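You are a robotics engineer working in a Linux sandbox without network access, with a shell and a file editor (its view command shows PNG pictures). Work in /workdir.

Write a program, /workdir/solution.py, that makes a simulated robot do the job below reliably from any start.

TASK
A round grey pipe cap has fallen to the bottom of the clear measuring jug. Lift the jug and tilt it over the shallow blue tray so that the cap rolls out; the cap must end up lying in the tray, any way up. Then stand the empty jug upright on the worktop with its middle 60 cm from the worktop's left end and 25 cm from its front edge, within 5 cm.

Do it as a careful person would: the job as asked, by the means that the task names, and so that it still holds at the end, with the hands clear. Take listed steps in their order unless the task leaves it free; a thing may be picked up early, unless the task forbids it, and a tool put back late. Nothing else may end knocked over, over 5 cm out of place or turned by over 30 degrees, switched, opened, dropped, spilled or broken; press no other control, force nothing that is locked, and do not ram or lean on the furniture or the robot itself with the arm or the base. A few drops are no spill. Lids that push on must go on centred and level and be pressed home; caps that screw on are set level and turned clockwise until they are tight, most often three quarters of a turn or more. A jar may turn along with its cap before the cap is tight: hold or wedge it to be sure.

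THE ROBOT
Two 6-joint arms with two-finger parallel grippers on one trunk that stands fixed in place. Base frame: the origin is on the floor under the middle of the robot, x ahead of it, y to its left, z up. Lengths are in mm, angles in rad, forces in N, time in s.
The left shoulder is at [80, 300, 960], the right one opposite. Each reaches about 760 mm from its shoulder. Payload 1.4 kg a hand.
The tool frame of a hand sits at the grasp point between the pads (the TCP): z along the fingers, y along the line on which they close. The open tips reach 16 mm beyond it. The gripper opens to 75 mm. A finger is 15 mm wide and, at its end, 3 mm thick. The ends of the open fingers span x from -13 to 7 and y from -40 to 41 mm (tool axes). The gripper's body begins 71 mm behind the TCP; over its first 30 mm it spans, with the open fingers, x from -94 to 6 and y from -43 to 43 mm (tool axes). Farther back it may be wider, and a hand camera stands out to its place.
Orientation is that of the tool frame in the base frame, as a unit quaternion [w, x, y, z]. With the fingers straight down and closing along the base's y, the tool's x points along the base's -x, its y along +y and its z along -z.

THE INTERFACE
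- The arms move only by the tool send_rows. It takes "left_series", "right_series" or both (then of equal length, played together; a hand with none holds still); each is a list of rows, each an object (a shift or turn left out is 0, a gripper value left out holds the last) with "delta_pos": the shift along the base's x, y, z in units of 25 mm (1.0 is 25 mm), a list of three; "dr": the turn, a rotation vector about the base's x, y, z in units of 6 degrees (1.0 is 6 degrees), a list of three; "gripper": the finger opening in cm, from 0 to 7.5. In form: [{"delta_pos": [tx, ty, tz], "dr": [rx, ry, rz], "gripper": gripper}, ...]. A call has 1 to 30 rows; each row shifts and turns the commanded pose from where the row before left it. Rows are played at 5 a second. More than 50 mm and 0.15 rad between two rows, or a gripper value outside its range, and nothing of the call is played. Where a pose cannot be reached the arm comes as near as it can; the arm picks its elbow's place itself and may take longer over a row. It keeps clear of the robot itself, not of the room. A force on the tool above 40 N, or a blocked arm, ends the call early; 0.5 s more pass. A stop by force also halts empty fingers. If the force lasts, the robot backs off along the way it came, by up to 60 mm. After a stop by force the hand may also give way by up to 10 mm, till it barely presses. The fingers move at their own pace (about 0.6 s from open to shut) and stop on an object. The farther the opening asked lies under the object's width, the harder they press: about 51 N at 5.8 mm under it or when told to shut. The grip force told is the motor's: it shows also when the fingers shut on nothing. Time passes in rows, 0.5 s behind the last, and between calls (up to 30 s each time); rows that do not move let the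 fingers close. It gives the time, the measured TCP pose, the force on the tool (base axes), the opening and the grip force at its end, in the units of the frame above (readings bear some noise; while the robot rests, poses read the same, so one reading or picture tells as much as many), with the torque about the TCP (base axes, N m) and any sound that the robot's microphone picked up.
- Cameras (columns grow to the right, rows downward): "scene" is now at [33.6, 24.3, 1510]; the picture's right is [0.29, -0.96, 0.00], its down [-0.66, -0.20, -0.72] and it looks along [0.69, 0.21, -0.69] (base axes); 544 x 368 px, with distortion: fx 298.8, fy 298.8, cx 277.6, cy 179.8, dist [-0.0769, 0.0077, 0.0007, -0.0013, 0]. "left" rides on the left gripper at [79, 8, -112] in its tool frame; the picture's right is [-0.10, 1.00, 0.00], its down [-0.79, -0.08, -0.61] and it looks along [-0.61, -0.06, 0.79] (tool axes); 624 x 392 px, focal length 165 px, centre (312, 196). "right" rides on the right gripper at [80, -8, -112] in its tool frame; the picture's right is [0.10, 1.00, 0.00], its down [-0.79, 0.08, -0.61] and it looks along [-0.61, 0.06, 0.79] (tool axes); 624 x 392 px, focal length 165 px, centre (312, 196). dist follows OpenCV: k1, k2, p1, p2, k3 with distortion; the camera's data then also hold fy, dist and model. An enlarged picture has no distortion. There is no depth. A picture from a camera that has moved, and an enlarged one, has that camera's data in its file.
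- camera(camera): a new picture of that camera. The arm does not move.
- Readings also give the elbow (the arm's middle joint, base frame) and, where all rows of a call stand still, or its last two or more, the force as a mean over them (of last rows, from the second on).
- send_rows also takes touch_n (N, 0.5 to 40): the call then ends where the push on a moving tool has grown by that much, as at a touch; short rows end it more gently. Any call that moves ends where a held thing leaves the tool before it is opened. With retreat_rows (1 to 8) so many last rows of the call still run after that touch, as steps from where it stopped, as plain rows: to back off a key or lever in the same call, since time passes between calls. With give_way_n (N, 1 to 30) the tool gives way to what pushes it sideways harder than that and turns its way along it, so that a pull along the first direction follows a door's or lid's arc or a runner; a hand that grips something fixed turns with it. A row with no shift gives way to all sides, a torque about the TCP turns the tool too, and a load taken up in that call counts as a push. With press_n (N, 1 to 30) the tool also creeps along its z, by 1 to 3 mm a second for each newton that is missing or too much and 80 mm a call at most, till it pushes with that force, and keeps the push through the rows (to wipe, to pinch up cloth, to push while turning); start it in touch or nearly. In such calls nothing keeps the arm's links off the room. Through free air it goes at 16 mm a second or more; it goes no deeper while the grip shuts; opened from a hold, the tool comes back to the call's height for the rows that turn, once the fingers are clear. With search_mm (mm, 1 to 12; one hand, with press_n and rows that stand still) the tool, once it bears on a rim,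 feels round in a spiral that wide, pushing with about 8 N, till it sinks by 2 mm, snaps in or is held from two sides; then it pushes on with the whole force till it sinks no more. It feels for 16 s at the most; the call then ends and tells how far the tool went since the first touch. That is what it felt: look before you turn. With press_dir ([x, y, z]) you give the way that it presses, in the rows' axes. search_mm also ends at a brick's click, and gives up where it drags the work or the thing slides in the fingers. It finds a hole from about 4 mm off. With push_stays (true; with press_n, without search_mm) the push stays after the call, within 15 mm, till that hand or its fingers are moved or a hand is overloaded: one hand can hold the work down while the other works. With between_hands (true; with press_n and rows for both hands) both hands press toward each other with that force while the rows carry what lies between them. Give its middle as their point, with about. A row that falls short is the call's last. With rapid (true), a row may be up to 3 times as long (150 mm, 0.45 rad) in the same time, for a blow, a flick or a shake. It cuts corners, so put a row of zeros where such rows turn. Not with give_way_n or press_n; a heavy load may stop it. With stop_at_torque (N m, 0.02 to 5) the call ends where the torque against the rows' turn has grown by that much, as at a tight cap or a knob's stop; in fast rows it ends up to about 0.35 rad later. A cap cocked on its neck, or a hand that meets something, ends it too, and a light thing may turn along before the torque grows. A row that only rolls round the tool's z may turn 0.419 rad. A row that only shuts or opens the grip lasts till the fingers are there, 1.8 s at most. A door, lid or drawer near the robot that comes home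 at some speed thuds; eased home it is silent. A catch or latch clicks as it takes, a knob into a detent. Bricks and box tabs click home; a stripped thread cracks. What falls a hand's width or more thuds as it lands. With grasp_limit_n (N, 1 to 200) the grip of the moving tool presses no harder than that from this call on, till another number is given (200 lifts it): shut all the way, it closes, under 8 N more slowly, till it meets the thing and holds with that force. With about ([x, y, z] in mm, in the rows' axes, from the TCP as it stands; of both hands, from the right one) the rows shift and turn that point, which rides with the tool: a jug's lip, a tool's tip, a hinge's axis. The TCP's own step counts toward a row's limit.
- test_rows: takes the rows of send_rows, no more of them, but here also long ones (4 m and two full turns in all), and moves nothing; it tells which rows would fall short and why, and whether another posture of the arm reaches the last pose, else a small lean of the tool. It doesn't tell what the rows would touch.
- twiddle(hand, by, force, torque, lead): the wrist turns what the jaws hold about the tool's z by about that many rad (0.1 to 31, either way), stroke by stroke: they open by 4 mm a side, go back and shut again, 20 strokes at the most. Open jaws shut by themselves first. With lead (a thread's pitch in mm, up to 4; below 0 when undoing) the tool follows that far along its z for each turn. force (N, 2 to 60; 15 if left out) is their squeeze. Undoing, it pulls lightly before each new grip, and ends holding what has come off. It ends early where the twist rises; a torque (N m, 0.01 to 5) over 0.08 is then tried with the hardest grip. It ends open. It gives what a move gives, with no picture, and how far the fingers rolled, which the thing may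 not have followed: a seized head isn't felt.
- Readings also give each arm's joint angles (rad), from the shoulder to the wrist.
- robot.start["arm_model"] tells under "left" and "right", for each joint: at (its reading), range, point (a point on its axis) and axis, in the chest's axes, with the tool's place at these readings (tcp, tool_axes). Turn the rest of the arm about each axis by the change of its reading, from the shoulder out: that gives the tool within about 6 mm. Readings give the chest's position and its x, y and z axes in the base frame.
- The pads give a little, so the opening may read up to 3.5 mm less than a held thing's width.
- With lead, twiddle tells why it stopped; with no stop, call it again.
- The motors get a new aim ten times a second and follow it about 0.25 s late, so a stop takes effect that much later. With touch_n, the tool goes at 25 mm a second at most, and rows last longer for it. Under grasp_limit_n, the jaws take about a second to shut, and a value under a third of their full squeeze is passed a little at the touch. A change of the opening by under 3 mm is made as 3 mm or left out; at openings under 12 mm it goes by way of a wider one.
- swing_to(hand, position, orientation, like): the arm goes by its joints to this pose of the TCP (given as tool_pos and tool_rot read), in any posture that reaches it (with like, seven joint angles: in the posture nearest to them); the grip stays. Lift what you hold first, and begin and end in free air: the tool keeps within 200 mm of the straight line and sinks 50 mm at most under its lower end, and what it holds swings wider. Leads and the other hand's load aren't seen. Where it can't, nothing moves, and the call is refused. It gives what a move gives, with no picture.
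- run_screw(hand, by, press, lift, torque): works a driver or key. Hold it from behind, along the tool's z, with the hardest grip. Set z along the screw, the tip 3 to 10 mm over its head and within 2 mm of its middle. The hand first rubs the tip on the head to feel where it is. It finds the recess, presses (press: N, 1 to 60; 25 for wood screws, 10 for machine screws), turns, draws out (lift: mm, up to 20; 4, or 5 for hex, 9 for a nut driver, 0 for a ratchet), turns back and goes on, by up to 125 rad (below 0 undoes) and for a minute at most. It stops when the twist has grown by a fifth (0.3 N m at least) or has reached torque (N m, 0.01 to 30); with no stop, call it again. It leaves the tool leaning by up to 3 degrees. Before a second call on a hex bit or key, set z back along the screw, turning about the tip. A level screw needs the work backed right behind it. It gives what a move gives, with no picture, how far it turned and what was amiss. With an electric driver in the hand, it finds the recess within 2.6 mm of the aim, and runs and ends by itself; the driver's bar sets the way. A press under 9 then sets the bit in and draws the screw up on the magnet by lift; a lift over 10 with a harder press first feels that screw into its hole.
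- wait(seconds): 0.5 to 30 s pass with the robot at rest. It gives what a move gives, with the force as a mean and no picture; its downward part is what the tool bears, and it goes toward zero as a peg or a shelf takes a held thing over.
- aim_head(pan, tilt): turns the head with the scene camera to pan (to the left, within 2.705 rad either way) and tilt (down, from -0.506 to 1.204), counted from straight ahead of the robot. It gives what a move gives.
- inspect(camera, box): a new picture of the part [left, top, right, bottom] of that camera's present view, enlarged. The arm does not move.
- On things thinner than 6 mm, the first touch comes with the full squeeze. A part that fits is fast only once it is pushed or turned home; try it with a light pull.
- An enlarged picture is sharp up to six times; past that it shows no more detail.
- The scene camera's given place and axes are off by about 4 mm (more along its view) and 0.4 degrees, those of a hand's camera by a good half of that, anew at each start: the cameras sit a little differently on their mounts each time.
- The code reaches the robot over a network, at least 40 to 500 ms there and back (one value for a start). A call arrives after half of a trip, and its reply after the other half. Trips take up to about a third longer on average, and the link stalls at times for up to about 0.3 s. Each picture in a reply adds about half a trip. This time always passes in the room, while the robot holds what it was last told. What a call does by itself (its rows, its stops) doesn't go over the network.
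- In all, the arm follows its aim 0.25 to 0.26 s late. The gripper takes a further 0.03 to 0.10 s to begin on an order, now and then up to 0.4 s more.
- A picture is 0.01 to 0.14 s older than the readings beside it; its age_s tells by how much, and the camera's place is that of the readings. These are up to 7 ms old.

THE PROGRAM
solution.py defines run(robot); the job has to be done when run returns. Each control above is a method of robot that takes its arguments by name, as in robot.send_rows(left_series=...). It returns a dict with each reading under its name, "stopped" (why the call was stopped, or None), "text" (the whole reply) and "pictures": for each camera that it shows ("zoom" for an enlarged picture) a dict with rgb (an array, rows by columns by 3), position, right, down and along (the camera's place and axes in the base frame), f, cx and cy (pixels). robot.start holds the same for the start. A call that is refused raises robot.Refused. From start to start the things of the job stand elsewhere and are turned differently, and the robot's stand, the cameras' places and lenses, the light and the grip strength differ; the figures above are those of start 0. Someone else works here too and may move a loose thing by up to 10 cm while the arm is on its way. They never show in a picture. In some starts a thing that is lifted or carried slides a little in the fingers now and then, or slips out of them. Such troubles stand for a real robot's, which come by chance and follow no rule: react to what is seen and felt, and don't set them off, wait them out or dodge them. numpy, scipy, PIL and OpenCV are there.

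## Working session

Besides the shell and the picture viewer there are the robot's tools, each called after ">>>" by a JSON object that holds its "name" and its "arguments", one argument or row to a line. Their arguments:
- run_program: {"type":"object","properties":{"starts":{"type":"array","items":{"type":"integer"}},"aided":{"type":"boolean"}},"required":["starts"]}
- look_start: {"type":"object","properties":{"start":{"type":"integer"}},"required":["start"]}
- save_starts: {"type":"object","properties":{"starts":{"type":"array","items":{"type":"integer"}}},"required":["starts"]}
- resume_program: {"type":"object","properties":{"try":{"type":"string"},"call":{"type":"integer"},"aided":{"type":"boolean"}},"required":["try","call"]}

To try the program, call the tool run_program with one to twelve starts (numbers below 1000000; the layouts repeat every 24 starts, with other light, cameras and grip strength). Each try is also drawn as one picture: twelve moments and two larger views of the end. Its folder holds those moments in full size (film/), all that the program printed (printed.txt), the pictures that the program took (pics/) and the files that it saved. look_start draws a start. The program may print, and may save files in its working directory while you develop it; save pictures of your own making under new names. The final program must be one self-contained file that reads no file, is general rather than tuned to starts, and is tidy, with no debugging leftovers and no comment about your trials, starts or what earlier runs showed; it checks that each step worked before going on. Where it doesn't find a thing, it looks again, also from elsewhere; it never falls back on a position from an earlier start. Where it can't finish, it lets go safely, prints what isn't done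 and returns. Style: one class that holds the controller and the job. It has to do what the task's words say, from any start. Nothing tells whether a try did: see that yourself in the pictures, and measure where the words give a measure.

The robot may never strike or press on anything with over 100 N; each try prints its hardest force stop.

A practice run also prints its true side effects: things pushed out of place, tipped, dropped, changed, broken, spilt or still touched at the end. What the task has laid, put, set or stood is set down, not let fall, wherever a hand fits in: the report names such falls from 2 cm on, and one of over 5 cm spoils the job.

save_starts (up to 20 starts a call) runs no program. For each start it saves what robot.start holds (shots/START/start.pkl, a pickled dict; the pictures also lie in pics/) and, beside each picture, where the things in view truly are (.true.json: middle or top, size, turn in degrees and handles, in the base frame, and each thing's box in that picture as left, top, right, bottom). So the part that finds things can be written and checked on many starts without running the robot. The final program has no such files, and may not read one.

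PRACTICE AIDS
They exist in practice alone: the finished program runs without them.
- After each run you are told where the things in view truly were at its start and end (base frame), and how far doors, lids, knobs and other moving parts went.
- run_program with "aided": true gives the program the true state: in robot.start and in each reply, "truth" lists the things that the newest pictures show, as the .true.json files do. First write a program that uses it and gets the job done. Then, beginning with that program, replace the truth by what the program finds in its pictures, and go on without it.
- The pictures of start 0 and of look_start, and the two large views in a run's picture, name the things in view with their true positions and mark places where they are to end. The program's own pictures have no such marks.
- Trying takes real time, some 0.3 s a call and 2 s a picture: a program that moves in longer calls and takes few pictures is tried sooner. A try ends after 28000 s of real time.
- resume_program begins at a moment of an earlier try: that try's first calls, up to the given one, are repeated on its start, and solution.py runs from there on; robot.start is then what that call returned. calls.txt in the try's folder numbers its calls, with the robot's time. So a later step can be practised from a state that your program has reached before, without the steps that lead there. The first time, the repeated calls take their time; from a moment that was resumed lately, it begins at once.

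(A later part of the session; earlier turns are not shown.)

>>> {"name": "run_program", "arguments": {
  "starts": [2,3,4,5],
  "aided": true
}}

```text
start 2: the program ran to its end; ended at 117 s after 73 calls; force stops 0; side effects: none; picture: runs/009_start2/film.png
truly, at the start (base frame, mm): measuring jug middle [530.0, -122.0, 978.0], turned -90.0 degrees; blue parts tray middle [533.0, 137.0, 916.0], turned 40.0 degrees; pipe end cap middle [530.0, -107.0, 926.0], turned -90.0 degrees; parts tray top [533.0, 137.0, 910.0], turned 40.0 degrees; microfibre cloth middle [588.0, -461.0, 922.0], its own corners [[632.0, -389.0, 909.0], [670.0, -484.0, 913.0], [606.0, -581.0, 922.0], [578.0, -415.0, 931.0]], 43% lying open; far left unit top drawer middle [616.0, 191.0, 759.0], slid to 0.0 (shut 0.0, open 420.0); inner left unit top drawer middle [607.0, -485.0, 759.0], slid to 0.0 (shut 0.0, open 420.0)
truly, at the end (base frame, mm): measuring jug middle [630.0, -107.0, 978.0], turned -92.0 degrees; blue parts tray middle [534.0, 137.0, 916.0], turned 40.0 degrees; long worktop top [640.0, -250.0, 906.0], turned -90.0 degrees; pipe end cap middle [519.0, 162.0, 926.0], turned 165.0 degrees; parts tray top [534.0, 137.0, 910.0], turned 40.0 degrees; microfibre cloth middle [588.0, -461.0, 922.0], its own corners [[632.0, -389.0, 909.0], [670.0, -484.0, 913.0], [606.0, -581.0, 922.0], [578.0, -415.0, 931.0]], 43% lying open; far left unit top drawer middle [616.0, 191.0, 759.0], slid to 0.0 (shut 0.0, open 420.0); inner left unit top drawer middle [607.0, -485.0, 759.0], slid to 0.0 (shut 0.0, open 420.0)
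truly, parts that move: far left unit top drawer slides from 0 (shut) to 420 (open) mm: 0 at the start, 0 to 0 on the way, 0 at the end; inner left unit top drawer slides from 0 (shut) to 420 (open) mm: 0 at the start, 0 to 0 on the way, 0 at the end
GRIP ('right', 1) | The cap is in the tray and the jug at its place.

start 3: the program ran to its end; ended at 117 s after 93 calls; force stops 0; side effects: none; picture: runs/009_start3/film.png
truly, at the start (base frame, mm): measuring jug middle [435.0, -65.0, 978.0], turned -90.0 degrees; blue parts tray middle [492.0, 235.0, 916.0], turned -115.0 degrees; long worktop top [640.0, -250.0, 906.0], turned -90.0 degrees; pipe end cap middle [435.0, -50.0, 926.0], turned -90.0 degrees; parts tray top [492.0, 235.0, 910.0], turned -115.0 degrees; microfibre cloth middle [588.0, -461.0, 922.0], its own corners [[632.0, -389.0, 909.0], [670.0, -484.0, 913.0], [606.0, -581.0, 922.0], [578.0, -415.0, 931.0]], 43% lying open; far left unit top drawer middle [616.0, 191.0, 759.0], slid to 0.0 (shut 0.0, open 420.0); inner left unit top drawer middle [607.0, -485.0, 759.0], slid to 0.0 (shut 0.0, open 420.0)
truly, at the end (base frame, mm): measuring jug middle [633.0, -101.0, 978.0], turned -145.0 degrees; blue parts tray middle [494.0, 234.0, 916.0], turned -115.0 degrees; long worktop top [640.0, -250.0, 906.0], turned -90.0 degrees; pipe end cap middle [470.0, 268.0, 926.0], turned 111.0 degrees; parts tray top [494.0, 234.0, 910.0], turned -115.0 degrees; microfibre cloth middle [588.0, -461.0, 922.0], its own corners [[632.0, -389.0, 909.0], [670.0, -484.0, 913.0], [606.0, -581.0, 922.0], [578.0, -415.0, 931.0]], 43% lying open; inner left unit top drawer middle [607.0, -485.0, 759.0], slid to 0.0 (shut 0.0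, open 420.0); far left unit top drawer middle [616.0, 191.0, 759.0], slid to 0.0 (shut 0.0, open 420.0)
truly, parts that move: far left unit top drawer slides from 0 (shut) to 420 (open) mm: 0 at the start, 0 to 0 on the way, 0 at the end; inner left unit top drawer slides from 0 (shut) to 420 (open) mm: 0 at the start, 0 to 0 on the way, 0 at the end
GRIP ('left', 1) | The cap is in the tray and the jug at its place.

start 4: the program ran to its end; ended at 100 s after 76 calls; force stops 0; side effects: none; picture: runs/009_start4/film.png
truly, at the start (base frame, mm): measuring jug middle [530.0, -153.0, 978.0], turned -90.0 degrees; blue parts tray middle [563.0, 155.0, 916.0], turned 35.0 degrees; long worktop top [640.0, -250.0, 906.0], turned -90.0 degrees; pipe end cap middle [530.0, -138.0, 926.0], turned -90.0 degrees; parts tray top [563.0, 155.0, 910.0], turned 35.0 degrees; microfibre cloth middle [588.0, -461.0, 922.0], its own corners [[632.0, -389.0, 909.0], [670.0, -484.0, 913.0], [606.0, -581.0, 922.0], [578.0, -415.0, 931.0]], 43% lying open; far left unit top drawer middle [616.0, 191.0, 759.0], slid to 0.0 (shut 0.0, open 420.0); inner left unit top drawer middle [607.0, -485.0, 759.0], slid to 0.0 (shut 0.0, open 420.0)
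truly, at the end (base frame, mm): measuring jug middle [636.0, -105.0, 978.0], turned -76.0 degrees; blue parts tray middle [566.0, 154.0, 916.0], turned 34.0 degrees; long worktop top [640.0, -250.0, 906.0], turned -90.0 degrees; pipe end cap middle [557.0, 175.0, 926.0], turned -151.0 degrees; parts tray top [566.0, 154.0, 910.0], turned 34.0 degrees; microfibre cloth middle [588.0, -461.0, 922.0], its own corners [[632.0, -389.0, 909.0], [670.0, -484.0, 913.0], [606.0, -581.0, 922.0], [578.0, -415.0, 931.0]], 43% lying open; far left unit top drawer middle [616.0, 191.0, 759.0], slid to 0.0 (shut 0.0, open 420.0); inner left unit top drawer middle [607.0, -485.0, 759.0], slid to 0.0 (shut 0.0, open 420.0)
truly, parts that move: far left unit top drawer slides from 0 (shut) to 420 (open) mm: 0 at the start, 0 to 0 on the way, 0 at the end; inner left unit top drawer slides from 0 (shut) to 420 (open) mm: 0 at the start, 0 to 0 on the way, 0 at the end
GRIP ('right', 1) | The cap is in the tray and the jug at its place.

start 5: the program ran to its end; ended at 106 s after 77 calls; force stops 0; side effects: none; picture: runs/009_start5/film.png
truly, at the start (base frame, mm): measuring jug middle [498.0, -165.0, 978.0], turned -90.0 degrees; blue parts tray middle [490.0, 45.0, 916.0], turned 94.0 degrees; long worktop top [640.0, -350.0, 906.0], turned -90.0 degrees; pipe end cap middle [498.0, -150.0, 926.0], turned -90.0 degrees; parts tray top [490.0, 45.0, 910.0], turned 94.0 degrees; microfibre cloth middle [588.0, -561.0, 922.0], its own corners [[632.0, -489.0, 909.0], [670.0, -584.0, 913.0], [606.0, -681.0, 922.0], [578.0, -515.0, 931.0]], 43% lying open; far left unit top drawer middle [616.0, 91.0, 759.0], slid to 0.0 (shut 0.0, open 420.0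); inner left unit top drawer middle [607.0, -585.0, 759.0], slid to 0.0 (shut 0.0, open 420.0)
truly, at the end (base frame, mm): measuring jug middle [637.0, -194.0, 978.0], turned -61.0 degrees; blue parts tray middle [501.0, 48.0, 916.0], turned 95.0 degrees; long worktop top [640.0, -350.0, 906.0], turned -90.0 degrees; pipe end cap middle [476.0, 35.0, 926.0], turned -146.0 degrees; parts tray top [501.0, 48.0, 910.0], turned 95.0 degrees; microfibre cloth middle [588.0, -561.0, 922.0], its own corners [[632.0, -489.0, 909.0], [670.0, -584.0, 913.0], [606.0, -681.0, 922.0], [578.0, -515.0, 931.0]], 43% lying open; inner left unit top drawer middle [607.0, -585.0, 759.0], slid to 0.0 (shut 0.0, open 420.0); far left unit top drawer middle [616.0, 91.0, 759.0], slid to 0.0 (shut 0.0, open 420.0)
truly, parts that move: far left unit top drawer slides from 0 (shut) to 420 (open) mm: 0 at the start, 0 to 0 on the way, 0 at the end; inner left unit top drawer slides from 0 (shut) to 420 (open) mm: 0 at the start, 0 to 0 on the way, 0 at the end
GRIP ('right', 1) | The cap is in the tray and the jug at its place.
```

```bash
cd /workdir; ls; ls runs; wc -l dev/p_*.py; cat mk.sh; cat dev/p_head.py
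```

```text
dev
mk.sh
pics
runs
shots
solution.py
start0
003_start0
004_start0
005_start0
005_start8
006_start0
007_start0
007_start8
008_start1
008_start10
008_start11
008_start12
008_start13
008_start2
008_start3
008_start4
008_start5
008_start6
008_start7
008_start9
009_start2
009_start3
009_start4
009_start5
  108 dev/p_find.py
  138 dev/p_head.py
  253 dev/p_job.py
  194 dev/p_kin.py
   67 dev/p_move.py
   84 dev/p_see.py
  844 total
#!/bin/sh
cd /workdir/dev; cat p_head.py p_kin.py p_move.py p_see.py p_find.py p_job.py $1 > ../solution.py; python -m py_compile ../solution.py; wc -l ../solution.py; rm -rf ../__pycache__
"""Tip a pipe cap out of a measuring jug into a tray, then stand the jug at its place.

Poses are 4x4 matrices in the base frame (mm), often stacked along leading axes. The jug's
frame lies in the middle of its foot, with x toward the handle and z toward the mouth.
"""
import cv2
import numpy as np
from scipy.ndimage import map_coordinates
from scipy.spatial.transform import Rotation
from scipy.stats import qmc

X, Y, Z = np.eye(3)
rad = np.radians
inv = np.linalg.inv


def norm(vectors):
    return np.linalg.norm(vectors, axis=-1)


def unit(vectors):
    return vectors / norm(vectors)[..., None]


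def shift(x=0.0, y=0.0, z=0.0):
    offset = np.stack(np.broadcast_arrays(x, y, z), -1)
    pose = np.tile(np.eye(4), offset.shape[:-1] + (1, 1))
    pose[..., :3, 3] = offset
    return pose


def turn(axis, angle=1.0):
    vector = np.asarray(angle, float)[..., None] * axis
    pose = np.tile(np.eye(4), vector.shape[:-1] + (1, 1))
    matrices = Rotation.from_rotvec(vector.reshape(-1, 3)).as_matrix()
    pose[..., :3, :3] = matrices.reshape(vector.shape + (3,))
    return pose


def place(pose, points):
    """Points given in the frame of a pose, in the frame that the pose is given in."""
    return points @ pose[..., :3, :3].swapaxes(-1, -2) + pose[..., None, :3, 3]


def difference(start, end):
    """The shift and the rotation vector that lead from one pose to another."""
    matrices = end[..., :3, :3] @ start[..., :3, :3].swapaxes(-1, -2)
    vector = Rotation.from_matrix(matrices.reshape(-1, 3, 3)).as_rotvec()
    return end[..., :3, 3] - start[..., :3, 3], vector.reshape(matrices.shape[:-1])


def between(start, end, shares):
    """Poses at these shares of the straight way from start to end, along a new last stack axis."""
    step, vector = difference(start, end)
    shares = np.asarray(shares, float)[:, None]
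    poses = turn(vector[..., None, :] * shares) @ start[..., None, :, :]
    poses[..., :3, 3] = start[..., None, :3, 3] + step[..., None, :] * shares
    return poses


def nudged(poses, pivot, amounts):
    """Poses shifted by the first three amounts and turned about the pivot by the last three."""
    ends = np.moveaxis(pivot + amounts[..., :3], -1, 0)
    return shift(*ends) @ turn(amounts[..., 3:]) @ shift(*np.moveaxis(-pivot, -1, 0)) @ poses


def heading(pose):
    """The direction of a pose's x axis seen from above; tipping about its y axis keeps it."""
    return np.arctan2(-pose[..., 0, 1], pose[..., 1, 1])


def project(picture, points):
    rays = points - picture["position"]
    scale = picture["f"] / np.maximum(rays @ picture["along"], 1.0)
    return np.stack([picture["cx"] + scale * (rays @ picture["right"]),
                     picture["cy"] + scale * (rays @ picture["down"])], -1)


def sample(image, pixels):
    return map_coordinates(image, [pixels[..., 1], pixels[..., 0]], order=1)


def ring(radius, height, angles):
    return np.stack(np.broadcast_arrays(radius * np.cos(angles), radius * np.sin(angles), height), -1)


class JugJob:
    """Controller and job: looks, plans within the reach of both arms, acts and checks."""

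    HANDS = ("right", "left")
    WORKTOP = 906.0
    FROM_LEFT, FROM_FRONT = 600.0, 250.0

    FOOT_RADIUS, RIM_RADIUS, JUG_HEIGHT, SPOUT, TAPER = 49.3, 59.4, 145.0, 12.0, 0.069
    MARKS = np.array([19.5, 35.8, 51.3, 66.4, 81.0, 95.0, 108.7, 121.7])
    # The handle's middle line, from its free end up and round to the wall, and its half thickness.
    HANDLE = np.vstack([np.linspace([94.4, 0, 34.5], [96.9, 0, 113.0], 12),
                        [[96.6, 0, 119.1], [95.1, 0, 124.1], [92.4, 0, 128.0], [88.5, 0, 130.8], [83.6, 0, 132.4]],
                        np.linspace([77.5, 0, 133.0], [64.0, 0, 133.0], 5)])
    HANDLE_HALF = np.array([4.5, 12.3, 4.5])
    LIP = np.array([[-RIM_RADIUS - SPOUT, 0.0, JUG_HEIGHT]])
    JUG_MIDDLE = np.array([[8.0, 0.0, JUG_HEIGHT / 2]])
    JUG_HULL = np.vstack([ring(FOOT_RADIUS, 0.0, rad(np.arange(0, 360, 30))),
                          ring(RIM_RADIUS, JUG_HEIGHT, rad(np.arange(0, 360, 30))),
                          [[-55.0, 0.0, 70.0]], LIP])
    TRAY_HALF, TRAY_HEIGHT, TRAY_FLOOR = np.array([85.0, 60.0]), 20.0, 4.0
    CAP_SIZE = 42.0

    # Balls that enclose a hand, in its tool frame: x, y, z and radius.
    HAND_BALLS = np.array([[0, -22, 5, 12], [0, 22, 5, 12], [-5, -35, -55, 15], [-5, 35, -55, 15],
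                           [-80, -35, -65, 18], [-80, 35, -65, 18], [-44, 0, -100, 50],
                           [79, 0, -112, 18], [-44, 0, -166, 50]], float)
    # The fingers pinch the handle from the jug's side. They open little, to stay clear of its wall.
    GRIP_POINT, GRIP_PITCH, GRIP_OPENING = (97.0, 70.0), rad(23), 30.0
    STAGING, CLOSE_UP, AT_HANDLE = 170.0, 80.0, 40.0
    CARRY_GAP, LIP_GAP = 24.0, 3.0
    # The cap stays in the jug up to LOW_TILT, at which the lip is lowered into the tray.
    SAFE_TILT, LOW_TILT, FULL_TILT = rad(85), rad(97), rad(116)

    class Setback(Exception):
        """A step did not work; the job goes on from what is seen afterwards."""

    def __init__(self, robot):
        self.robot = robot
        self.state = dict(robot.start)
        self.arms = {hand: self.arm_geometry(hand) for hand in self.HANDS}
        # How each tool truly lies from its reading: a shift, and a turn about the TCP.
        self.drift = {hand: np.zeros(6) for hand in self.HANDS}
        # Where each tool would be if it bore nothing.
        self.command = {hand: self.tool(hand) for hand in self.HANDS}
        self.corner = None    # the worktop's front left corner, x pointing to the back
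        self.tray = None
        self.clutter = []     # other things on the worktop: (pose, half sides, height)
        self.jug = None       # the jug where it last stood
        self.hold = None      # the tool's pose in the jug's frame, while the jug is held
        self.poured = False
        self.cap_in_tray = False
```

```bash
cd /workdir; cat dev/p_job.py; cat dev/dbg.py
```

```text
    # ------------------------------------------------------------------ looking

    def snap(self, camera, points=None):
        """A new picture, enlarged around these points if any; a hand's is placed where it truly is."""
        def placed(picture):
            if camera == "scene":
                return picture
            error = self.tool(camera) @ inv(self.reading(camera))
            axes = {axis: error[:3, :3] @ picture[axis] for axis in ("right", "down", "along")}
            return {**picture, **axes, "position": error[:3, :3] @ picture["position"] + error[:3, 3]}

        picture = placed(self.ask("camera", camera=camera)["pictures"][camera])
        if points is None:
            return picture
        pixels, size = project(picture, points), np.array(picture["rgb"].shape[1::-1])
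        box = [*np.clip(pixels.min(0) - 10, 0, size - 40), *np.clip(pixels.max(0) + 10, 40, size)]
        return placed(self.ask("inspect", camera=camera, box=[int(side) for side in box])["pictures"]["zoom"])

    @staticmethod
    def around(pose, radius, height):
        angles = np.arange(8) * np.pi / 4
        return place(pose, np.vstack([ring(radius, 0.0, angles), ring(radius, height, angles)]))

    def survey(self):
        """Find the tray, the worktop's corner, the jug and the cap, with both arms out of the way."""
        picture = self.snap("scene", self.around(self.standing(700, 0, 0), 900, 200))
        things = self.blue_things(picture)
        fits = [self.find_tray(picture, pose, 40, 90) for pose, _ in things]
        self.tray, score = max(fits, key=lambda found: found[1], default=(None, 0))
        if score < 0.6:
            raise self.Setback("the tray is not in sight")
        self.clutter = [(pose, half, 55.0) for pose, half in things if norm(difference(pose, self.tray)[0]) > 80]
        if self.corner is None:
            self.corner = self.find_corner(picture)
        guess, _ = self.find_jug(self.snap("scene", self.around(self.corner @ shift(240, -500), 430, 150)))
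        self.jug, score = self.fit(self.snap("scene", self.around(guess, 115, self.JUG_HEIGHT)), self.jug_outline,
                                   guess, guess[:3, 3], np.array([8, 8, 0, 0, 0, 0.1]))
        if score < 0.28:
            raise self.Setback("no standing jug is in sight")
        picture = self.snap("scene", self.around(self.tray, 150, 30))
        self.tray, _ = self.find_tray(picture, self.tray, 10, 0, self.jug)
        self.cap_in_tray = self.grey_in_tray(picture) > 500
        self.poured |= self.cap_in_tray

    def look(self):
        """Survey the worktop, with the head turned other ways as long as something is missing."""
        for pan, tilt in ((0.05, 0.85), (-0.25, 0.8), (0.35, 0.8), (0.05, 0.65)):
            try:
                self.ask("aim_head", pan=pan, tilt=tilt)
                return self.survey()
            except self.Setback as setback:
                missing = setback
        raise missing

    def sight_jug(self, hand, leeway):
        """See the standing jug from the hand; that it stands on the worktop shows the tool's drift."""
        picture = self.snap(hand, self.around(self.jug, 120, self.JUG_HEIGHT) if leeway > 12 else None)
        spread = np.array([leeway, leeway, leeway, 0.06, 0.06, 0.06])
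        jug, score = self.fit(picture, self.jug_outline, self.jug, self.tool(hand)[:3, 3], spread)
        if score < 0.2:
            raise self.Setback("the jug is not where it was")
        tool = self.tool(hand)
        levelling = np.append(np.zeros(3), np.cross(jug[:3, 2], Z))
        jug = nudged(jug, tool[:3, 3], levelling)
        levelling[2] = self.WORKTOP - jug[2, 3]
        self.drift[hand] = self.drift[hand] + levelling
        self.jug = self.standing(*jug[:2, 3], heading(jug))

    def sight_hold(self, hand):
        """Measure how the jug now lies in the fingers; gives the picture."""
        for leeway in (8, 20):
            picture, tool = self.snap(hand), self.tool(hand)
            spread = np.array([1, 1, 1, 0.008, 0.008, 0.008]) * leeway
            jug, score = self.fit(picture, self.jug_outline, tool @ inv(self.hold), tool[:3, 3], spread, 200 * leeway)
            if score > 0.2:
                self.hold = inv(jug) @ tool
                return picture
        raise self.Setback("the jug is not seen in the fingers")

    def held_jug(self, hand):
        return self.tool(hand) @ inv(self.hold)

    def tray_stayed(self, hand):
        """Follow the tray in the head's picture; tells whether it is still where it was."""
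        picture = self.snap("scene", self.around(self.tray, 220, 30))
        tray, score = self.find_tray(picture, self.tray, 110, 10, self.held_jug(hand))
        if score < 0.1:
            raise self.Setback("the tray is not in sight")
        stayed = norm(difference(self.tray, tray)[0]) < 15
        if not stayed:
            self.tray = tray
        return stayed

    # ------------------------------------------------------------------ the job

    def pick(self, hand, side):
        """Close in on the handle by the hand's camera, pinch it and lift the jug."""
        self.set_fingers(hand, self.GRIP_OPENING)
        self.travel(hand, self.jug @ self.grip(side, self.STAGING))
        self.sight_jug(hand, 20)
        for back, within, speed in ((self.CLOSE_UP, 12, 16), (self.AT_HANDLE, 4, 8), (0.0, 7, 6)):
            for _ in range(4 if back else 2):
                target = self.jug @ self.grip(side, back)
                self.move(hand, target, speed)
                self.settle(hand, target, within / 2)
                self.sight_jug(hand, 12 if back == self.CLOSE_UP else 8)
                step, vector = difference(self.tool(hand), self.jug @ self.grip(side, back))
                if norm(step) < within and norm(vector) < within / 80:
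                    break
            else:
                if norm(step) > 1.6 * within:
                    raise self.Setback("the fingers do not get round the handle")
        if not 5 < self.set_fingers(hand, 0) < 16:
            raise self.Setback("the fingers missed the handle")
        self.command[hand] = self.tool(hand)
        self.hold = inv(self.jug) @ self.tool(hand)
        self.sight_hold(hand)
        lifted = self.hover(self.standing(*self.held_jug(hand)[:2, 3], heading(self.held_jug(hand))), self.CARRY_GAP)
        self.move(hand, shift(z=15) @ lifted @ self.hold, speed=8)
        self.settle(hand, lifted @ self.hold, 4)
        self.sight_hold(hand)

    def carry(self, hand, end):
        """Bring the jug upright to just above this place, leg by leg."""
        start = self.held_jug(hand)
        step, vector = difference(start @ self.hold, end @ self.hold)
        legs = int(max(norm(step[:2]) / 110, norm(vector) / 0.6)) + 1
        way = self.carry_way(start, end, self.hold, 4 * legs + 1)
        for leg in range(legs):
            self.move(hand, way[4 * leg + 1:4 * leg + 5], speed=16, spin=0.08)
        self.settle(hand, way[-1], 4)

    def tilt(self, hand, yaws, first, last):
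        """Tip the jug from one tilt to another, well above the tray."""
        legs = int(abs(last - first) / rad(32)) + 1
        jugs = self.pour_way(*yaws, np.linspace(first, last, 6 * legs + 1))
        for leg in range(legs):
            self.move(hand, jugs[6 * leg + 1:6 * leg + 7] @ self.hold, speed=14, spin=0.07)

    def check_grip(self, hand):
        """The jug is only tipped while the handle lies well between the pads."""
        picture = self.sight_hold(hand)
        if self.hold[1, 3] * np.sign(self.hold[1, 2]) < -13 or not 45 < self.hold[2, 3] < 100:
            raise self.Setback("the jug has slid in the fingers")
        return picture

    def pour(self, hand):
        """Tip the jug over the tray, unless this grip cannot reach there."""
        for _ in range(4):
            self.check_grip(hand)
            slack, *yaws = self.plan_pour(hand, self.hold, self.held_jug(hand))
            if slack < 0.7:
                return
            self.carry(hand, self.pour_way(*yaws, np.zeros(1))[0])
            if not self.tray_stayed(hand):
                continue
            self.check_grip(hand)
            self.tilt(hand, yaws, 0.0, self.SAFE_TILT)
            shade = self.cap_shade(self.check_grip(hand), self.held_jug(hand))
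            if self.tray_stayed(hand):
                self.tilt(hand, yaws, self.empty_out(hand, yaws, shade), 0.0)
                return
            self.tilt(hand, yaws, self.SAFE_TILT, 0.0)

    def empty_out(self, hand, yaws, shade):
        """With the lip on the tray's floor, tip slowly until the cap has left; gives the tilt reached."""
        def low(first, last):
            return self.pour_way(*yaws, np.linspace(first, last, 6), low=True) @ self.hold

        self.settle(hand, self.pour_way(*yaws, np.array([self.SAFE_TILT]))[0] @ self.hold)
        tilt, further = self.LOW_TILT, self.FULL_TILT
        self.move(hand, low(tilt, tilt)[0], speed=5, spin=0.03)
        self.settle(hand, low(tilt, tilt)[0], tries=2)
        while True:
            self.move(hand, low(tilt, further)[1:], speed=3, spin=0.009)
            self.ask("wait", seconds=1.0)
            tilt, further = further, further + rad(6)
            self.poured = shade - self.cap_shade(self.sight_hold(hand), self.held_jug(hand)) > 0.03
            if self.poured or further > rad(135) or self.slack(hand, low(tilt, further)).min() < 0.3:
                break
        self.move(hand, self.pour_way(*yaws, np.array([tilt])) @ self.hold, speed=6)
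        return tilt

    def stand(self, hand, spot):
        """Set the jug down until the worktop bears it, and open the fingers."""
        self.carry(hand, spot)
        self.sight_hold(hand)
        self.settle(hand, self.hover(spot, self.CARRY_GAP) @ self.hold, 4)
        for lower in (2, 8, 14, 20, 26):
            self.move(hand, shift(z=-lower) @ spot @ self.hold, speed=4, spin=0.02, origin=self.command[hand])
            if self.command[hand][2, 3] - self.tool(hand)[2, 3] < 7:
                break
        self.jug, self.hold = spot, None
        self.set_fingers(hand, self.GRIP_OPENING)

    def next_spot(self, hand):
        """The goal if the jug is empty and this grip gets it there, else a place to grip it anew."""
        jug = self.held_jug(hand)
        slack, spot = self.plan_goal(hand, self.hold, jug) if self.poured else (0, None)
        return spot if slack >= 0.7 else self.plan_relay(hand, self.hold, jug)[1]

    def withdraw(self, hand):
        """Back the empty hand away from the handle and take it to its resting place."""
        if self.state[hand + "_gripper_width"] > 3:
            self.set_fingers(hand, self.GRIP_OPENING)
        tool = self.tool(hand)
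        backward = -unit(tool[:3, 2] * [1, 1, 0])
        way = np.array([shift(*(backward * back + Z * rise)) @ tool
                        for back, rise in ((50, 0), (self.CLOSE_UP, 5), (130, 20), (self.STAGING, 30))])
        clear = np.minimum.accumulate(self.slack(hand, way) > 0)
        self.move(hand, way[:max(clear.sum(), 1)], speed=12)
        self.travel(hand, self.rest_pose(hand))

    def attempt(self, step, *arguments):
        try:
            step(*arguments)
        except self.Setback as setback:
            print(f"Setback: {setback}.")

    def handle_jug(self, hand, side):
        self.pick(hand, side)
        if not self.poured:
            self.pour(hand)

    def undone(self):
        """What the last look shows to be left of the job."""
        off = norm(place(self.jug, self.JUG_MIDDLE)[0, :2] - self.goal()[:2])
        return ["the cap is not in the tray"] * (not self.cap_in_tray) + ["the jug is not at its place"] * int(off > 32)

    def run(self):
        try:
            for hand in self.HANDS:
                rest, tool = self.rest_pose(hand), self.tool(hand)
                self.move(hand, [shift(z=rest[2, 3] - 10 - tool[2, 3]) @ tool, rest], speed=30, spin=0.12)
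            self.look()
            for _ in range(8):
                if self.poured and "the jug is not at its place" not in self.undone():
                    break
                hand, side = self.choose_grip()
                self.attempt(self.handle_jug, hand, side)
                for _ in range(3):
                    if self.hold is not None:
                        self.attempt(self.stand, hand, self.next_spot(hand))
                self.attempt(self.withdraw, hand)
                self.look()
            left = self.undone()
        except self.Setback as setback:
            left = [str(setback)]
        print("Not done: " + " and ".join(left) + "." if left else "The cap is in the tray and the jug at its place.")


def run(robot):
    JugJob(robot).run()


# ---- development wrapper
import pickle, sys, functools
def run(robot):
    np.set_printoptions(precision=1,suppress=True,linewidth=170)
    out=sys.stdout; sys.stdout=open('log.txt','w',buffering=1); data=[]; s=JugJob(robot); stack=[]
    def T(n): return {t['name']:t for t in s.state.get('truth',[])}.get(n)
    def rel(H):
        side=np.sign(H[1,2]); z=H[:3,2]; y=H[:3,1]
        return np.array([H[0,3],H[1,3]*side,H[2,3],np.degrees(-np.arcsin(z[2])),np.degrees(np.arcsin(z[0])),np.degrees(np.arcsin(y[2]))])
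    def note(tag,hand=None,extra=''):
        j=T('measuring jug'); c=T('pipe end cap'); t=T('blue parts tray'); e=''
        if hand and s.hold is not None:
            J=s.held_jug(hand); e=' w %.1f tilt %.0f lip %.0f'%(s.state[hand+'_gripper_width'],np.degrees(np.arccos(min(J[2,2],1))),place(J,s.LIP)[0,2]-906)
            if j: e+=' err %s'%(place(J,np.array([[15,0,72.5]]))[0]-j['centre']).round(0)
        f=lambda t:'%d,%d,%d/%d/%d'%(*t['centre'],t['yaw'],t['tilt']) if t else '-'
        print('%.0f'%s.state['time'],tag,extra,e,('| J %s C %s T %s'%(f(j),f(c),f(t))) if j else '')
    def wrap(name,after):
        f=getattr(s,name)
        def g(*a,**k):
            stack.append(name)
            try: r=f(*a,**k)
            except s.Setback as e:
                if name in('move',): note('!! '+str(e),None,[l for l in s.state['text'].split('\n') if 'row' in l])
                raise
            finally: stack.pop()
            after(r,*a,**k); return r
        setattr(s,name,g)
    last={}
    wrap('fit',lambda r,*a,**k:last.update(score=r[1]) or data[-1].update(fit=r[0],score=r[1]))
    wrap('snap',lambda r,cam,*a:data.append(dict(tag=stack[-1],stack=list(stack),cam=cam,pic=r,truth=s.state.get('truth'),tools={h:s.tool(h) for h in s.HANDS},hold=s.hold,jug=s.jug,tray=s.tray,time=s.state['time'])))
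    wrap('find_tray',lambda r,*a:last.update(tray=r[1]))
    wrap('grey_in_tray',lambda r,*a:last.update(grey=r))
    wrap('cap_shade',lambda r,*a:print('   shade %.3f'%r))
    wrap('survey',lambda r:note('survey',None,'jug %s %.0f (%.2f) tray %s %.0f (%.2f) goal %s grey %.0f'%(s.jug[:2,3],np.degrees(heading(s.jug)),last['score'],s.tray[:2,3],np.degrees(heading(s.tray)),last['tray'],s.goal()[:2],last['grey'])))
    wrap('sight_jug',lambda r,h,l:note('sight',h,'%.2f %s drift %.0f %s'%(last['score'],rel(inv(s.jug)@s.tool(h)),s.drift[h][2],np.degrees(s.drift[h][3:5]))))
    wrap('sight_hold',lambda r,h:note('hold',h,'%.2f %s'%(last['score'],rel(s.hold))))
    wrap('tray_stayed',lambda r,h:note('tray',h,'%s %.2f %s'%(r,last['tray'],s.tray[:2,3])))
    wrap('choose_grip',lambda r:print('GRIP',r))
    wrap('plan_pour',lambda r,*a:stack[-1:]==['pour'] and print('   pour %.1f %.0f %.0f'%(r[0],*np.degrees(r[1:]))))
    wrap('next_spot',lambda r,h:print('   spot',r[:2,3],'%.0f'%np.degrees(heading(r))))
    wrap('move',lambda r,h,*a,**k:stack and stack[-1] in('empty_out','tilt','carry','stand','withdraw') and note('  '+stack[-1],h,'lead %.0f'%(s.command[h][2,3]-s.tool(h)[2,3])))
    for n in('pour','empty_out','tilt','carry','stand','withdraw','pick','settle','travel'): wrap(n,lambda *a,**k:None)
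    try: s.run()
    finally:
        pickle.dump(data,open('data.pkl','wb')); sys.stdout=out
        print(' | '.join(l.strip() for l in open('log.txt') if l.startswith(('Set','Not','The','GRIP'))))
```

```bash
cd /workdir; cat dev/p_kin.py dev/p_move.py
```

```text
    # ------------------------------------------------------------------ reach and clearance

    def arm_geometry(self, hand):
        """Link lengths and the limits of the angles that arm_angles works with."""
        model = self.state["arm_model"][hand]
        joints = [0, 1, 3, 4, 5, 6]
        points = np.array(model["point"])[joints] + self.state["chest position"]
        axes = np.array(model["axis"])[joints]
        tool = shift(*(np.array(model["tcp"]) + self.state["chest position"]))
        tool[:3, :3] = np.array(model["tool_axes"]).T
        wrist = points[4] + axes[4] * ((points[5] - points[4]) @ axes[4])
        arm = {"base": np.append(points[0, :2], points[1, 2]),
               "offset": norm(points[1, :2] - points[0, :2]),
               "links": norm(np.diff([*points[1:4], wrist], axis=0)),
               "wrist": place(inv(tool), wrist[None])}
        side = np.cross(Z, unit((wrist - arm["base"]) * [1, 1, 0]))
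        senses = [Z, -side, side, -side, np.cross(wrist - points[3], side), tool[:3, 2]]
        signs = np.sign((axes * senses).sum(1))
        room = np.array(model["range"])[joints] - np.array(model["at"])[joints, None]
        arm["limits"] = np.sort(self.arm_angles(arm, tool)[0][:, None] + signs[:, None] * room)
        return arm

    @staticmethod
    def arm_angles(arm, tools):
        """Inverse kinematics: the six angles, the reach left over and the forearm's end."""
        upper, fore, short = arm["links"]
        wrist = place(tools, arm["wrist"])[..., 0, :] - arm["base"]
        out = unit(wrist * [1, 1, 0])
        along, thumb = tools[..., :3, 2], tools[..., :3, 0]
        yaw = np.arcsin(np.clip((along * np.cross(Z, out)).sum(-1), -1, 1))
        pitch = np.arctan2(along[..., 2], (along * out).sum(-1))
        cos, sin = np.cos(pitch)[..., None], np.sin(pitch)[..., None]
        under = sin * out - cos * Z
        roll = np.arctan2((thumb * np.cross(along, under)).sum(-1), (thumb * under).sum(-1))
        end = wrist - short * (cos * out + sin * Z)
        ahead, up = (end * out).sum(-1) - arm["offset"], end[..., 2]
        span = np.hypot(ahead, up)
        elbow = np.arccos(np.clip((span ** 2 - upper ** 2 - fore ** 2) / (2 * upper * fore), -1, 1))
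        lift = np.arctan2(up, ahead) + np.arctan2(fore * np.sin(elbow), upper + fore * np.cos(elbow))
        swing = np.arctan2(out[..., 1], out[..., 0])
        angles = np.stack([swing, lift, elbow, pitch - lift + elbow, yaw, roll], -1)
        return angles, upper + fore - span, end + arm["base"]

    def ground(self, points, radii=0.0, jug=None):
        """The height of what lies under or close beside these points, with sloping flanks."""
        tray_top = self.CAP_SIZE if self.poured else self.TRAY_HEIGHT
        boxes = self.clutter + [(self.tray, self.TRAY_HALF, tray_top)]
        if jug is not None:
            middle = place(jug, self.JUG_MIDDLE)[0]
            boxes = boxes + [(shift(*middle) @ turn(Z, heading(jug)), np.array([95.0, 62.0]), 165.0)]
        heights = np.zeros(points.shape[:-1])
        for pose, half, top in boxes:
            outside = norm(np.maximum(np.abs(place(inv(pose), points)[..., :2]) - half, 0))
            heights = np.maximum(heights, top - 2 * np.maximum(outside - radii - 12, 0))
        return self.WORKTOP + heights

    def slack(self, hand, tools, jug=None):
        """The least room that the arm has at each pose; from 1 on it is enough."""
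        arm = self.arms[hand]
        angles, reach, forearm = self.arm_angles(arm, nudged(tools, tools[..., :3, 3], -self.drift[hand]))
        joints = np.minimum(angles - arm["limits"][:, 0], arm["limits"][:, 1] - angles).min(-1)
        centres = np.concatenate([place(tools, self.HAND_BALLS[:, :3]), forearm[..., None, :]], -2)
        radii = np.append(self.HAND_BALLS[:, 3], 50.0)
        above = (centres[..., 2] - radii - self.ground(centres, radii, jug)).min(-1)
        wall = -(place(inv(self.corner), centres)[..., 1] + radii).max(-1)
        shoulder = (norm(centres - arm["base"] - X * arm["offset"]) - radii).min(-1) - 62
        trunk = (norm(centres[..., :2]) - radii).min(-1) - 80
        other = self.HANDS[hand == self.HANDS[0]]
        idle = place(self.rest_pose(other), np.array([[0.0, 0.0, -60.0]]))
        apart = (norm(centres - idle) - radii).min(-1) - 90
        return np.minimum.reduce([joints / rad(6), reach / 25, above / 8, (wall + 40) / 20,
                                  shoulder / 10, trunk / 20, apart / 20])

    # ------------------------------------------------------------------ planning

    @staticmethod
    def level_hand(azimuth, pitch):
        """The tool pointing outward and a little down, with its camera underneath."""
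        return turn(Z, azimuth) @ turn(Y, np.pi / 2 + pitch)

    def rest_pose(self, hand):
        side = 1 if hand == "left" else -1
        return shift(315, 335 * side, 985) @ self.level_hand(rad(8) * side, rad(20))

    def grip(self, side, back=0.0):
        """The tool in the jug's frame, at the handle or that far before it, on either side."""
        radius, height = self.GRIP_POINT
        rise = np.maximum(back - self.CLOSE_UP, 0) * 0.3
        return (shift(radius, -side * back, height + rise)
                @ self.level_hand(side * np.pi / 2, self.GRIP_PITCH))

    def standing(self, x, y, yaw):
        return shift(x, y, self.WORKTOP) @ turn(Z, yaw)

    def spots(self, xs, ys, yaws):
        """Standing poses for all combinations of these coordinates."""
        return self.standing(*(grid.ravel() for grid in np.meshgrid(xs, ys, yaws)))

    def hover(self, jugs, gap):
        """These poses of the jug, raised or lowered to leave that gap under it."""
        points = place(jugs, self.JUG_HULL)
        return shift(z=(self.ground(points) - points[..., 2]).max(-1) + gap) @ jugs

    def carry_way(self, start, end, hold, count=9):
        """Tool poses that take the upright jug low over the worktop from start to end."""
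        tools = between(start @ hold, end @ hold, np.linspace(0, 1, count))
        return self.hover(tools @ inv(hold), self.CARRY_GAP) @ hold

    def pour_way(self, first_yaw, last_yaw, tilts, low=False):
        """Jug poses from upright beside the tray to tipped, with the lip over or in its near part."""
        yaw = first_yaw + (tilts / self.FULL_TILT) ** 2 * (last_yaw - first_yaw)
        slant = np.abs(ring(1.0, 0.0, last_yaw - heading(self.tray))[..., :2]) + 1e-6
        short = ((self.TRAY_HALF - 38) / slant).min(-1)
        lips = (self.tray[:3, 3] + ring(short, self.TRAY_FLOOR + self.LIP_GAP, last_yaw)
                + ring(70 * np.maximum(1 - tilts / self.SAFE_TILT, 0), 0.0, yaw))
        jugs = turn(Z, yaw) @ turn(Y, -tilts)
        jugs[..., :3, 3] = lips - place(jugs, self.LIP)[..., 0, :]
        return jugs if low else self.hover(jugs, self.CARRY_GAP)

    def pick_slack(self, hand, side, jugs):
        backs = np.array([0.0, self.CLOSE_UP, self.STAGING])
        return self.slack(hand, jugs[..., None, :, :] @ self.grip(side, backs)).min(-1)

    def plan_pour(self, hand, hold, jug):
        """The slack and the jug's first and last yaw for the easiest way of pouring."""
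        first, swing = (grid.ravel() for grid in np.meshgrid(rad(np.arange(0, 360, 10)),
                                                             rad(np.arange(-120, 121, 10))))
        yaws = first[:, None], (first + swing)[:, None]
        jugs = np.concatenate([self.pour_way(*yaws, np.linspace(0, self.FULL_TILT, 8)),
                               self.pour_way(*yaws, np.array([self.LOW_TILT, self.FULL_TILT]), low=True)], 1)
        slack = np.minimum(self.slack(hand, jugs @ hold).min(-1),
                           self.slack(hand, self.carry_way(jug, jugs[:, 0], hold)).min(-1))
        detour = np.abs(swing) + norm(difference(jug, jugs[:, 0])[1])
        best = np.argmax(np.minimum(slack, 2.0) - 0.25 * detour + (slack >= 1))
        return slack[best], first[best], first[best] + swing[best]

    def plan_stand(self, hand, hold, start, spots, cost=0.0):
        """The slack and the pose for the easiest of these places to stand the jug at."""
        side = np.sign(hold[1, 2])
        foot = place(spots, self.JUG_HULL[:12])
        free = 1 - (self.ground(foot).max(-1) - self.WORKTOP) / 5
        inside = (place(inv(self.corner), foot)[..., :2] * [1, -1]).min((-1, -2)) / 15
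        slack = np.minimum.reduce([self.pick_slack(hand, side, spots), inside, np.where(free < 1, free, 9),
                                   self.slack(hand, self.carry_way(start, spots, hold)).min(-1)])
        detour = norm(difference(start, spots)[1])
        best = np.argmax(np.minimum(slack, 2.0) - 0.25 * detour - cost + (slack >= 1))
        return slack[best], spots[best]

    def goal(self):
        return place(self.corner, np.array([[self.FROM_FRONT, -self.FROM_LEFT, 0.0]]))[0]

    def plan_goal(self, hand, hold, start):
        offsets = np.vstack([[0, 0, 0], ring(15.0, 0.0, rad(np.arange(0, 360, 45)))])
        spots = self.standing(*(self.goal() + offsets[:, None]).transpose(2, 0, 1)[:2],
                              rad(np.arange(0, 360, 10))) @ shift(-self.JUG_MIDDLE[0, 0])
        cost = np.repeat(norm(offsets) / 15, spots.shape[1])
        return self.plan_stand(hand, hold, start, spots.reshape(-1, 4, 4), cost)

    def plan_relay(self, hand, hold, start):
        """A place from which a fresh grip, of either hand, can do the next step of the job."""
        spots = self.spots(self.corner[0, 3] + np.arange(80, 281, 40), np.arange(-200, 201, 40),
                           rad(np.arange(0, 360, 20)))
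        onward = np.full(len(spots), -9.0)
        for taker in self.HANDS:
            for side in (1, -1):
                reached = self.pick_slack(taker, side, spots)
                plan = self.plan_goal if self.poured else self.plan_pour
                ahead = plan(taker, self.grip(side), spots[reached.argmax()])[0]
                onward = np.maximum(onward, np.minimum(reached, ahead))
        good = onward >= min(1.2, onward.max())
        far = norm(spots[:, :2, 3] - start[:2, 3]) / 400
        return self.plan_stand(hand, hold, start, spots[good], (far - np.minimum(onward, 2.0))[good])

    def choose_grip(self):
        """The hand and the side of the jug with which the most of the job gets done."""
        options = []
        for hand in self.HANDS:
            for side in (1, -1):
                slacks = [self.pick_slack(hand, side, self.jug)]
                if slacks[0] < 0.3:
                    continue
                hold, start = self.grip(side), self.jug
                if not self.poured:
                    slack, first, last = self.plan_pour(hand, hold, start)
                    slacks.append(slack)
                    start = self.pour_way(first, last, np.zeros(1))[0]
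                slacks.append(self.plan_goal(hand, hold, start)[0])
                least = np.minimum.accumulate(slacks)
                steps = int((least >= 1).sum())
                options.append((steps, least[max(steps - 1, 0)], hand, side))
        if not options:
            raise self.Setback("the jug's handle is out of reach")
        return max(options)[2:]

    # ------------------------------------------------------------------ moving

    def ask(self, control, **arguments):
        try:
            reply = getattr(self.robot, control)(**arguments)
        except self.robot.Refused as refusal:
            raise self.Setback(f"{control} was refused: {refusal}") from None
        self.state.update(reply)
        return reply

    def reading(self, hand):
        w, x, y, z = self.state[hand + "_tool_rot"]
        return shift(*self.state[hand + "_tool_pos"]) @ turn(Rotation.from_quat([x, y, z, w]).as_rotvec())

    def tool(self, hand):
        reading = self.reading(hand)
        return nudged(reading, reading[:3, 3], self.drift[hand])

    def move(self, hand, way, speed=22.0, spin=0.1, origin=None):
        """Lead the tool through these poses, at most so many mm and rad a row.

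        The rows start from the reading, so the lead that the soft joints need now is kept.
        """
        origin = self.tool(hand) if origin is None else origin
        way = np.concatenate([[origin], np.reshape(way, (-1, 4, 4))])
        steps, turns = difference(way[:-1], way[1:])
        ends = np.cumsum(np.append(0, np.maximum(norm(steps) / speed, norm(turns) / spin) + 1e-6))
        marks = np.interp(np.linspace(0, ends[-1], int(np.ceil(ends[-1])) + 1), ends, range(len(way)))
        legs = np.minimum(marks.astype(int), len(way) - 2)
        poses = np.array([between(way[leg], way[leg + 1], [mark - leg])[0] for leg, mark in zip(legs, marks)])
        for first in range(0, len(poses) - 1, 30):
            part = poses[first:first + 31]
            rows = [{"delta_pos": (step / 25).tolist(), "dr": (vector / rad(6)).tolist()}
                    for step, vector in zip(*difference(part[:-1], part[1:]))]
            reply = self.ask("send_rows", **{hand + "_series": rows})
            command, moved = self.command[hand], np.concatenate(difference(part[0], part[-1]))
            self.command[hand] = self.tool(hand) if reply["stopped"] else nudged(command, command[:3, 3], moved)
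            if self.hold is not None and self.state[hand + "_gripper_width"] < 3:
                self.hold = None
                raise self.Setback("the jug has left the fingers")
            if reply["stopped"] or "out of reach" in reply["text"]:
                raise self.Setback(f"the {hand} arm did not get through: {reply['stopped'] or 'out of reach'}")

    def settle(self, hand, pose, within=3.0, tries=3):
        """Correct what the tool trails behind this pose."""
        for _ in range(tries):
            step, vector = difference(self.tool(hand), pose)
            if norm(step) < within and norm(vector) < within / 120:
                return
            self.move(hand, pose, speed=10.0, spin=0.04)

    def set_fingers(self, hand, opening):
        self.ask("send_rows", **{hand + "_series": [{"gripper": opening / 10}, {}, {}]})
        return self.state[hand + "_gripper_width"]

    def travel(self, hand, target):
        """Take the empty hand to a pose by the lowest way that is clear."""
        start, shares = self.tool(hand), np.linspace(0, 1, 8)
        ways = []
        for rise in (0, 30, 60, 110, 170, 220):
            stops = np.array([start, shift(z=rise) @ start, shift(z=rise) @ target, target])
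            way = between(stops[:-1], stops[1:], shares).reshape(-1, 4, 4)
            slack = self.slack(hand, way, self.jug)
            ways.append((min(slack.min(), slack[0], slack[-1], 1.0), -rise, way))
        self.move(hand, max(ways, key=lambda option: option[:2])[2], speed=30.0, spin=0.12)
```

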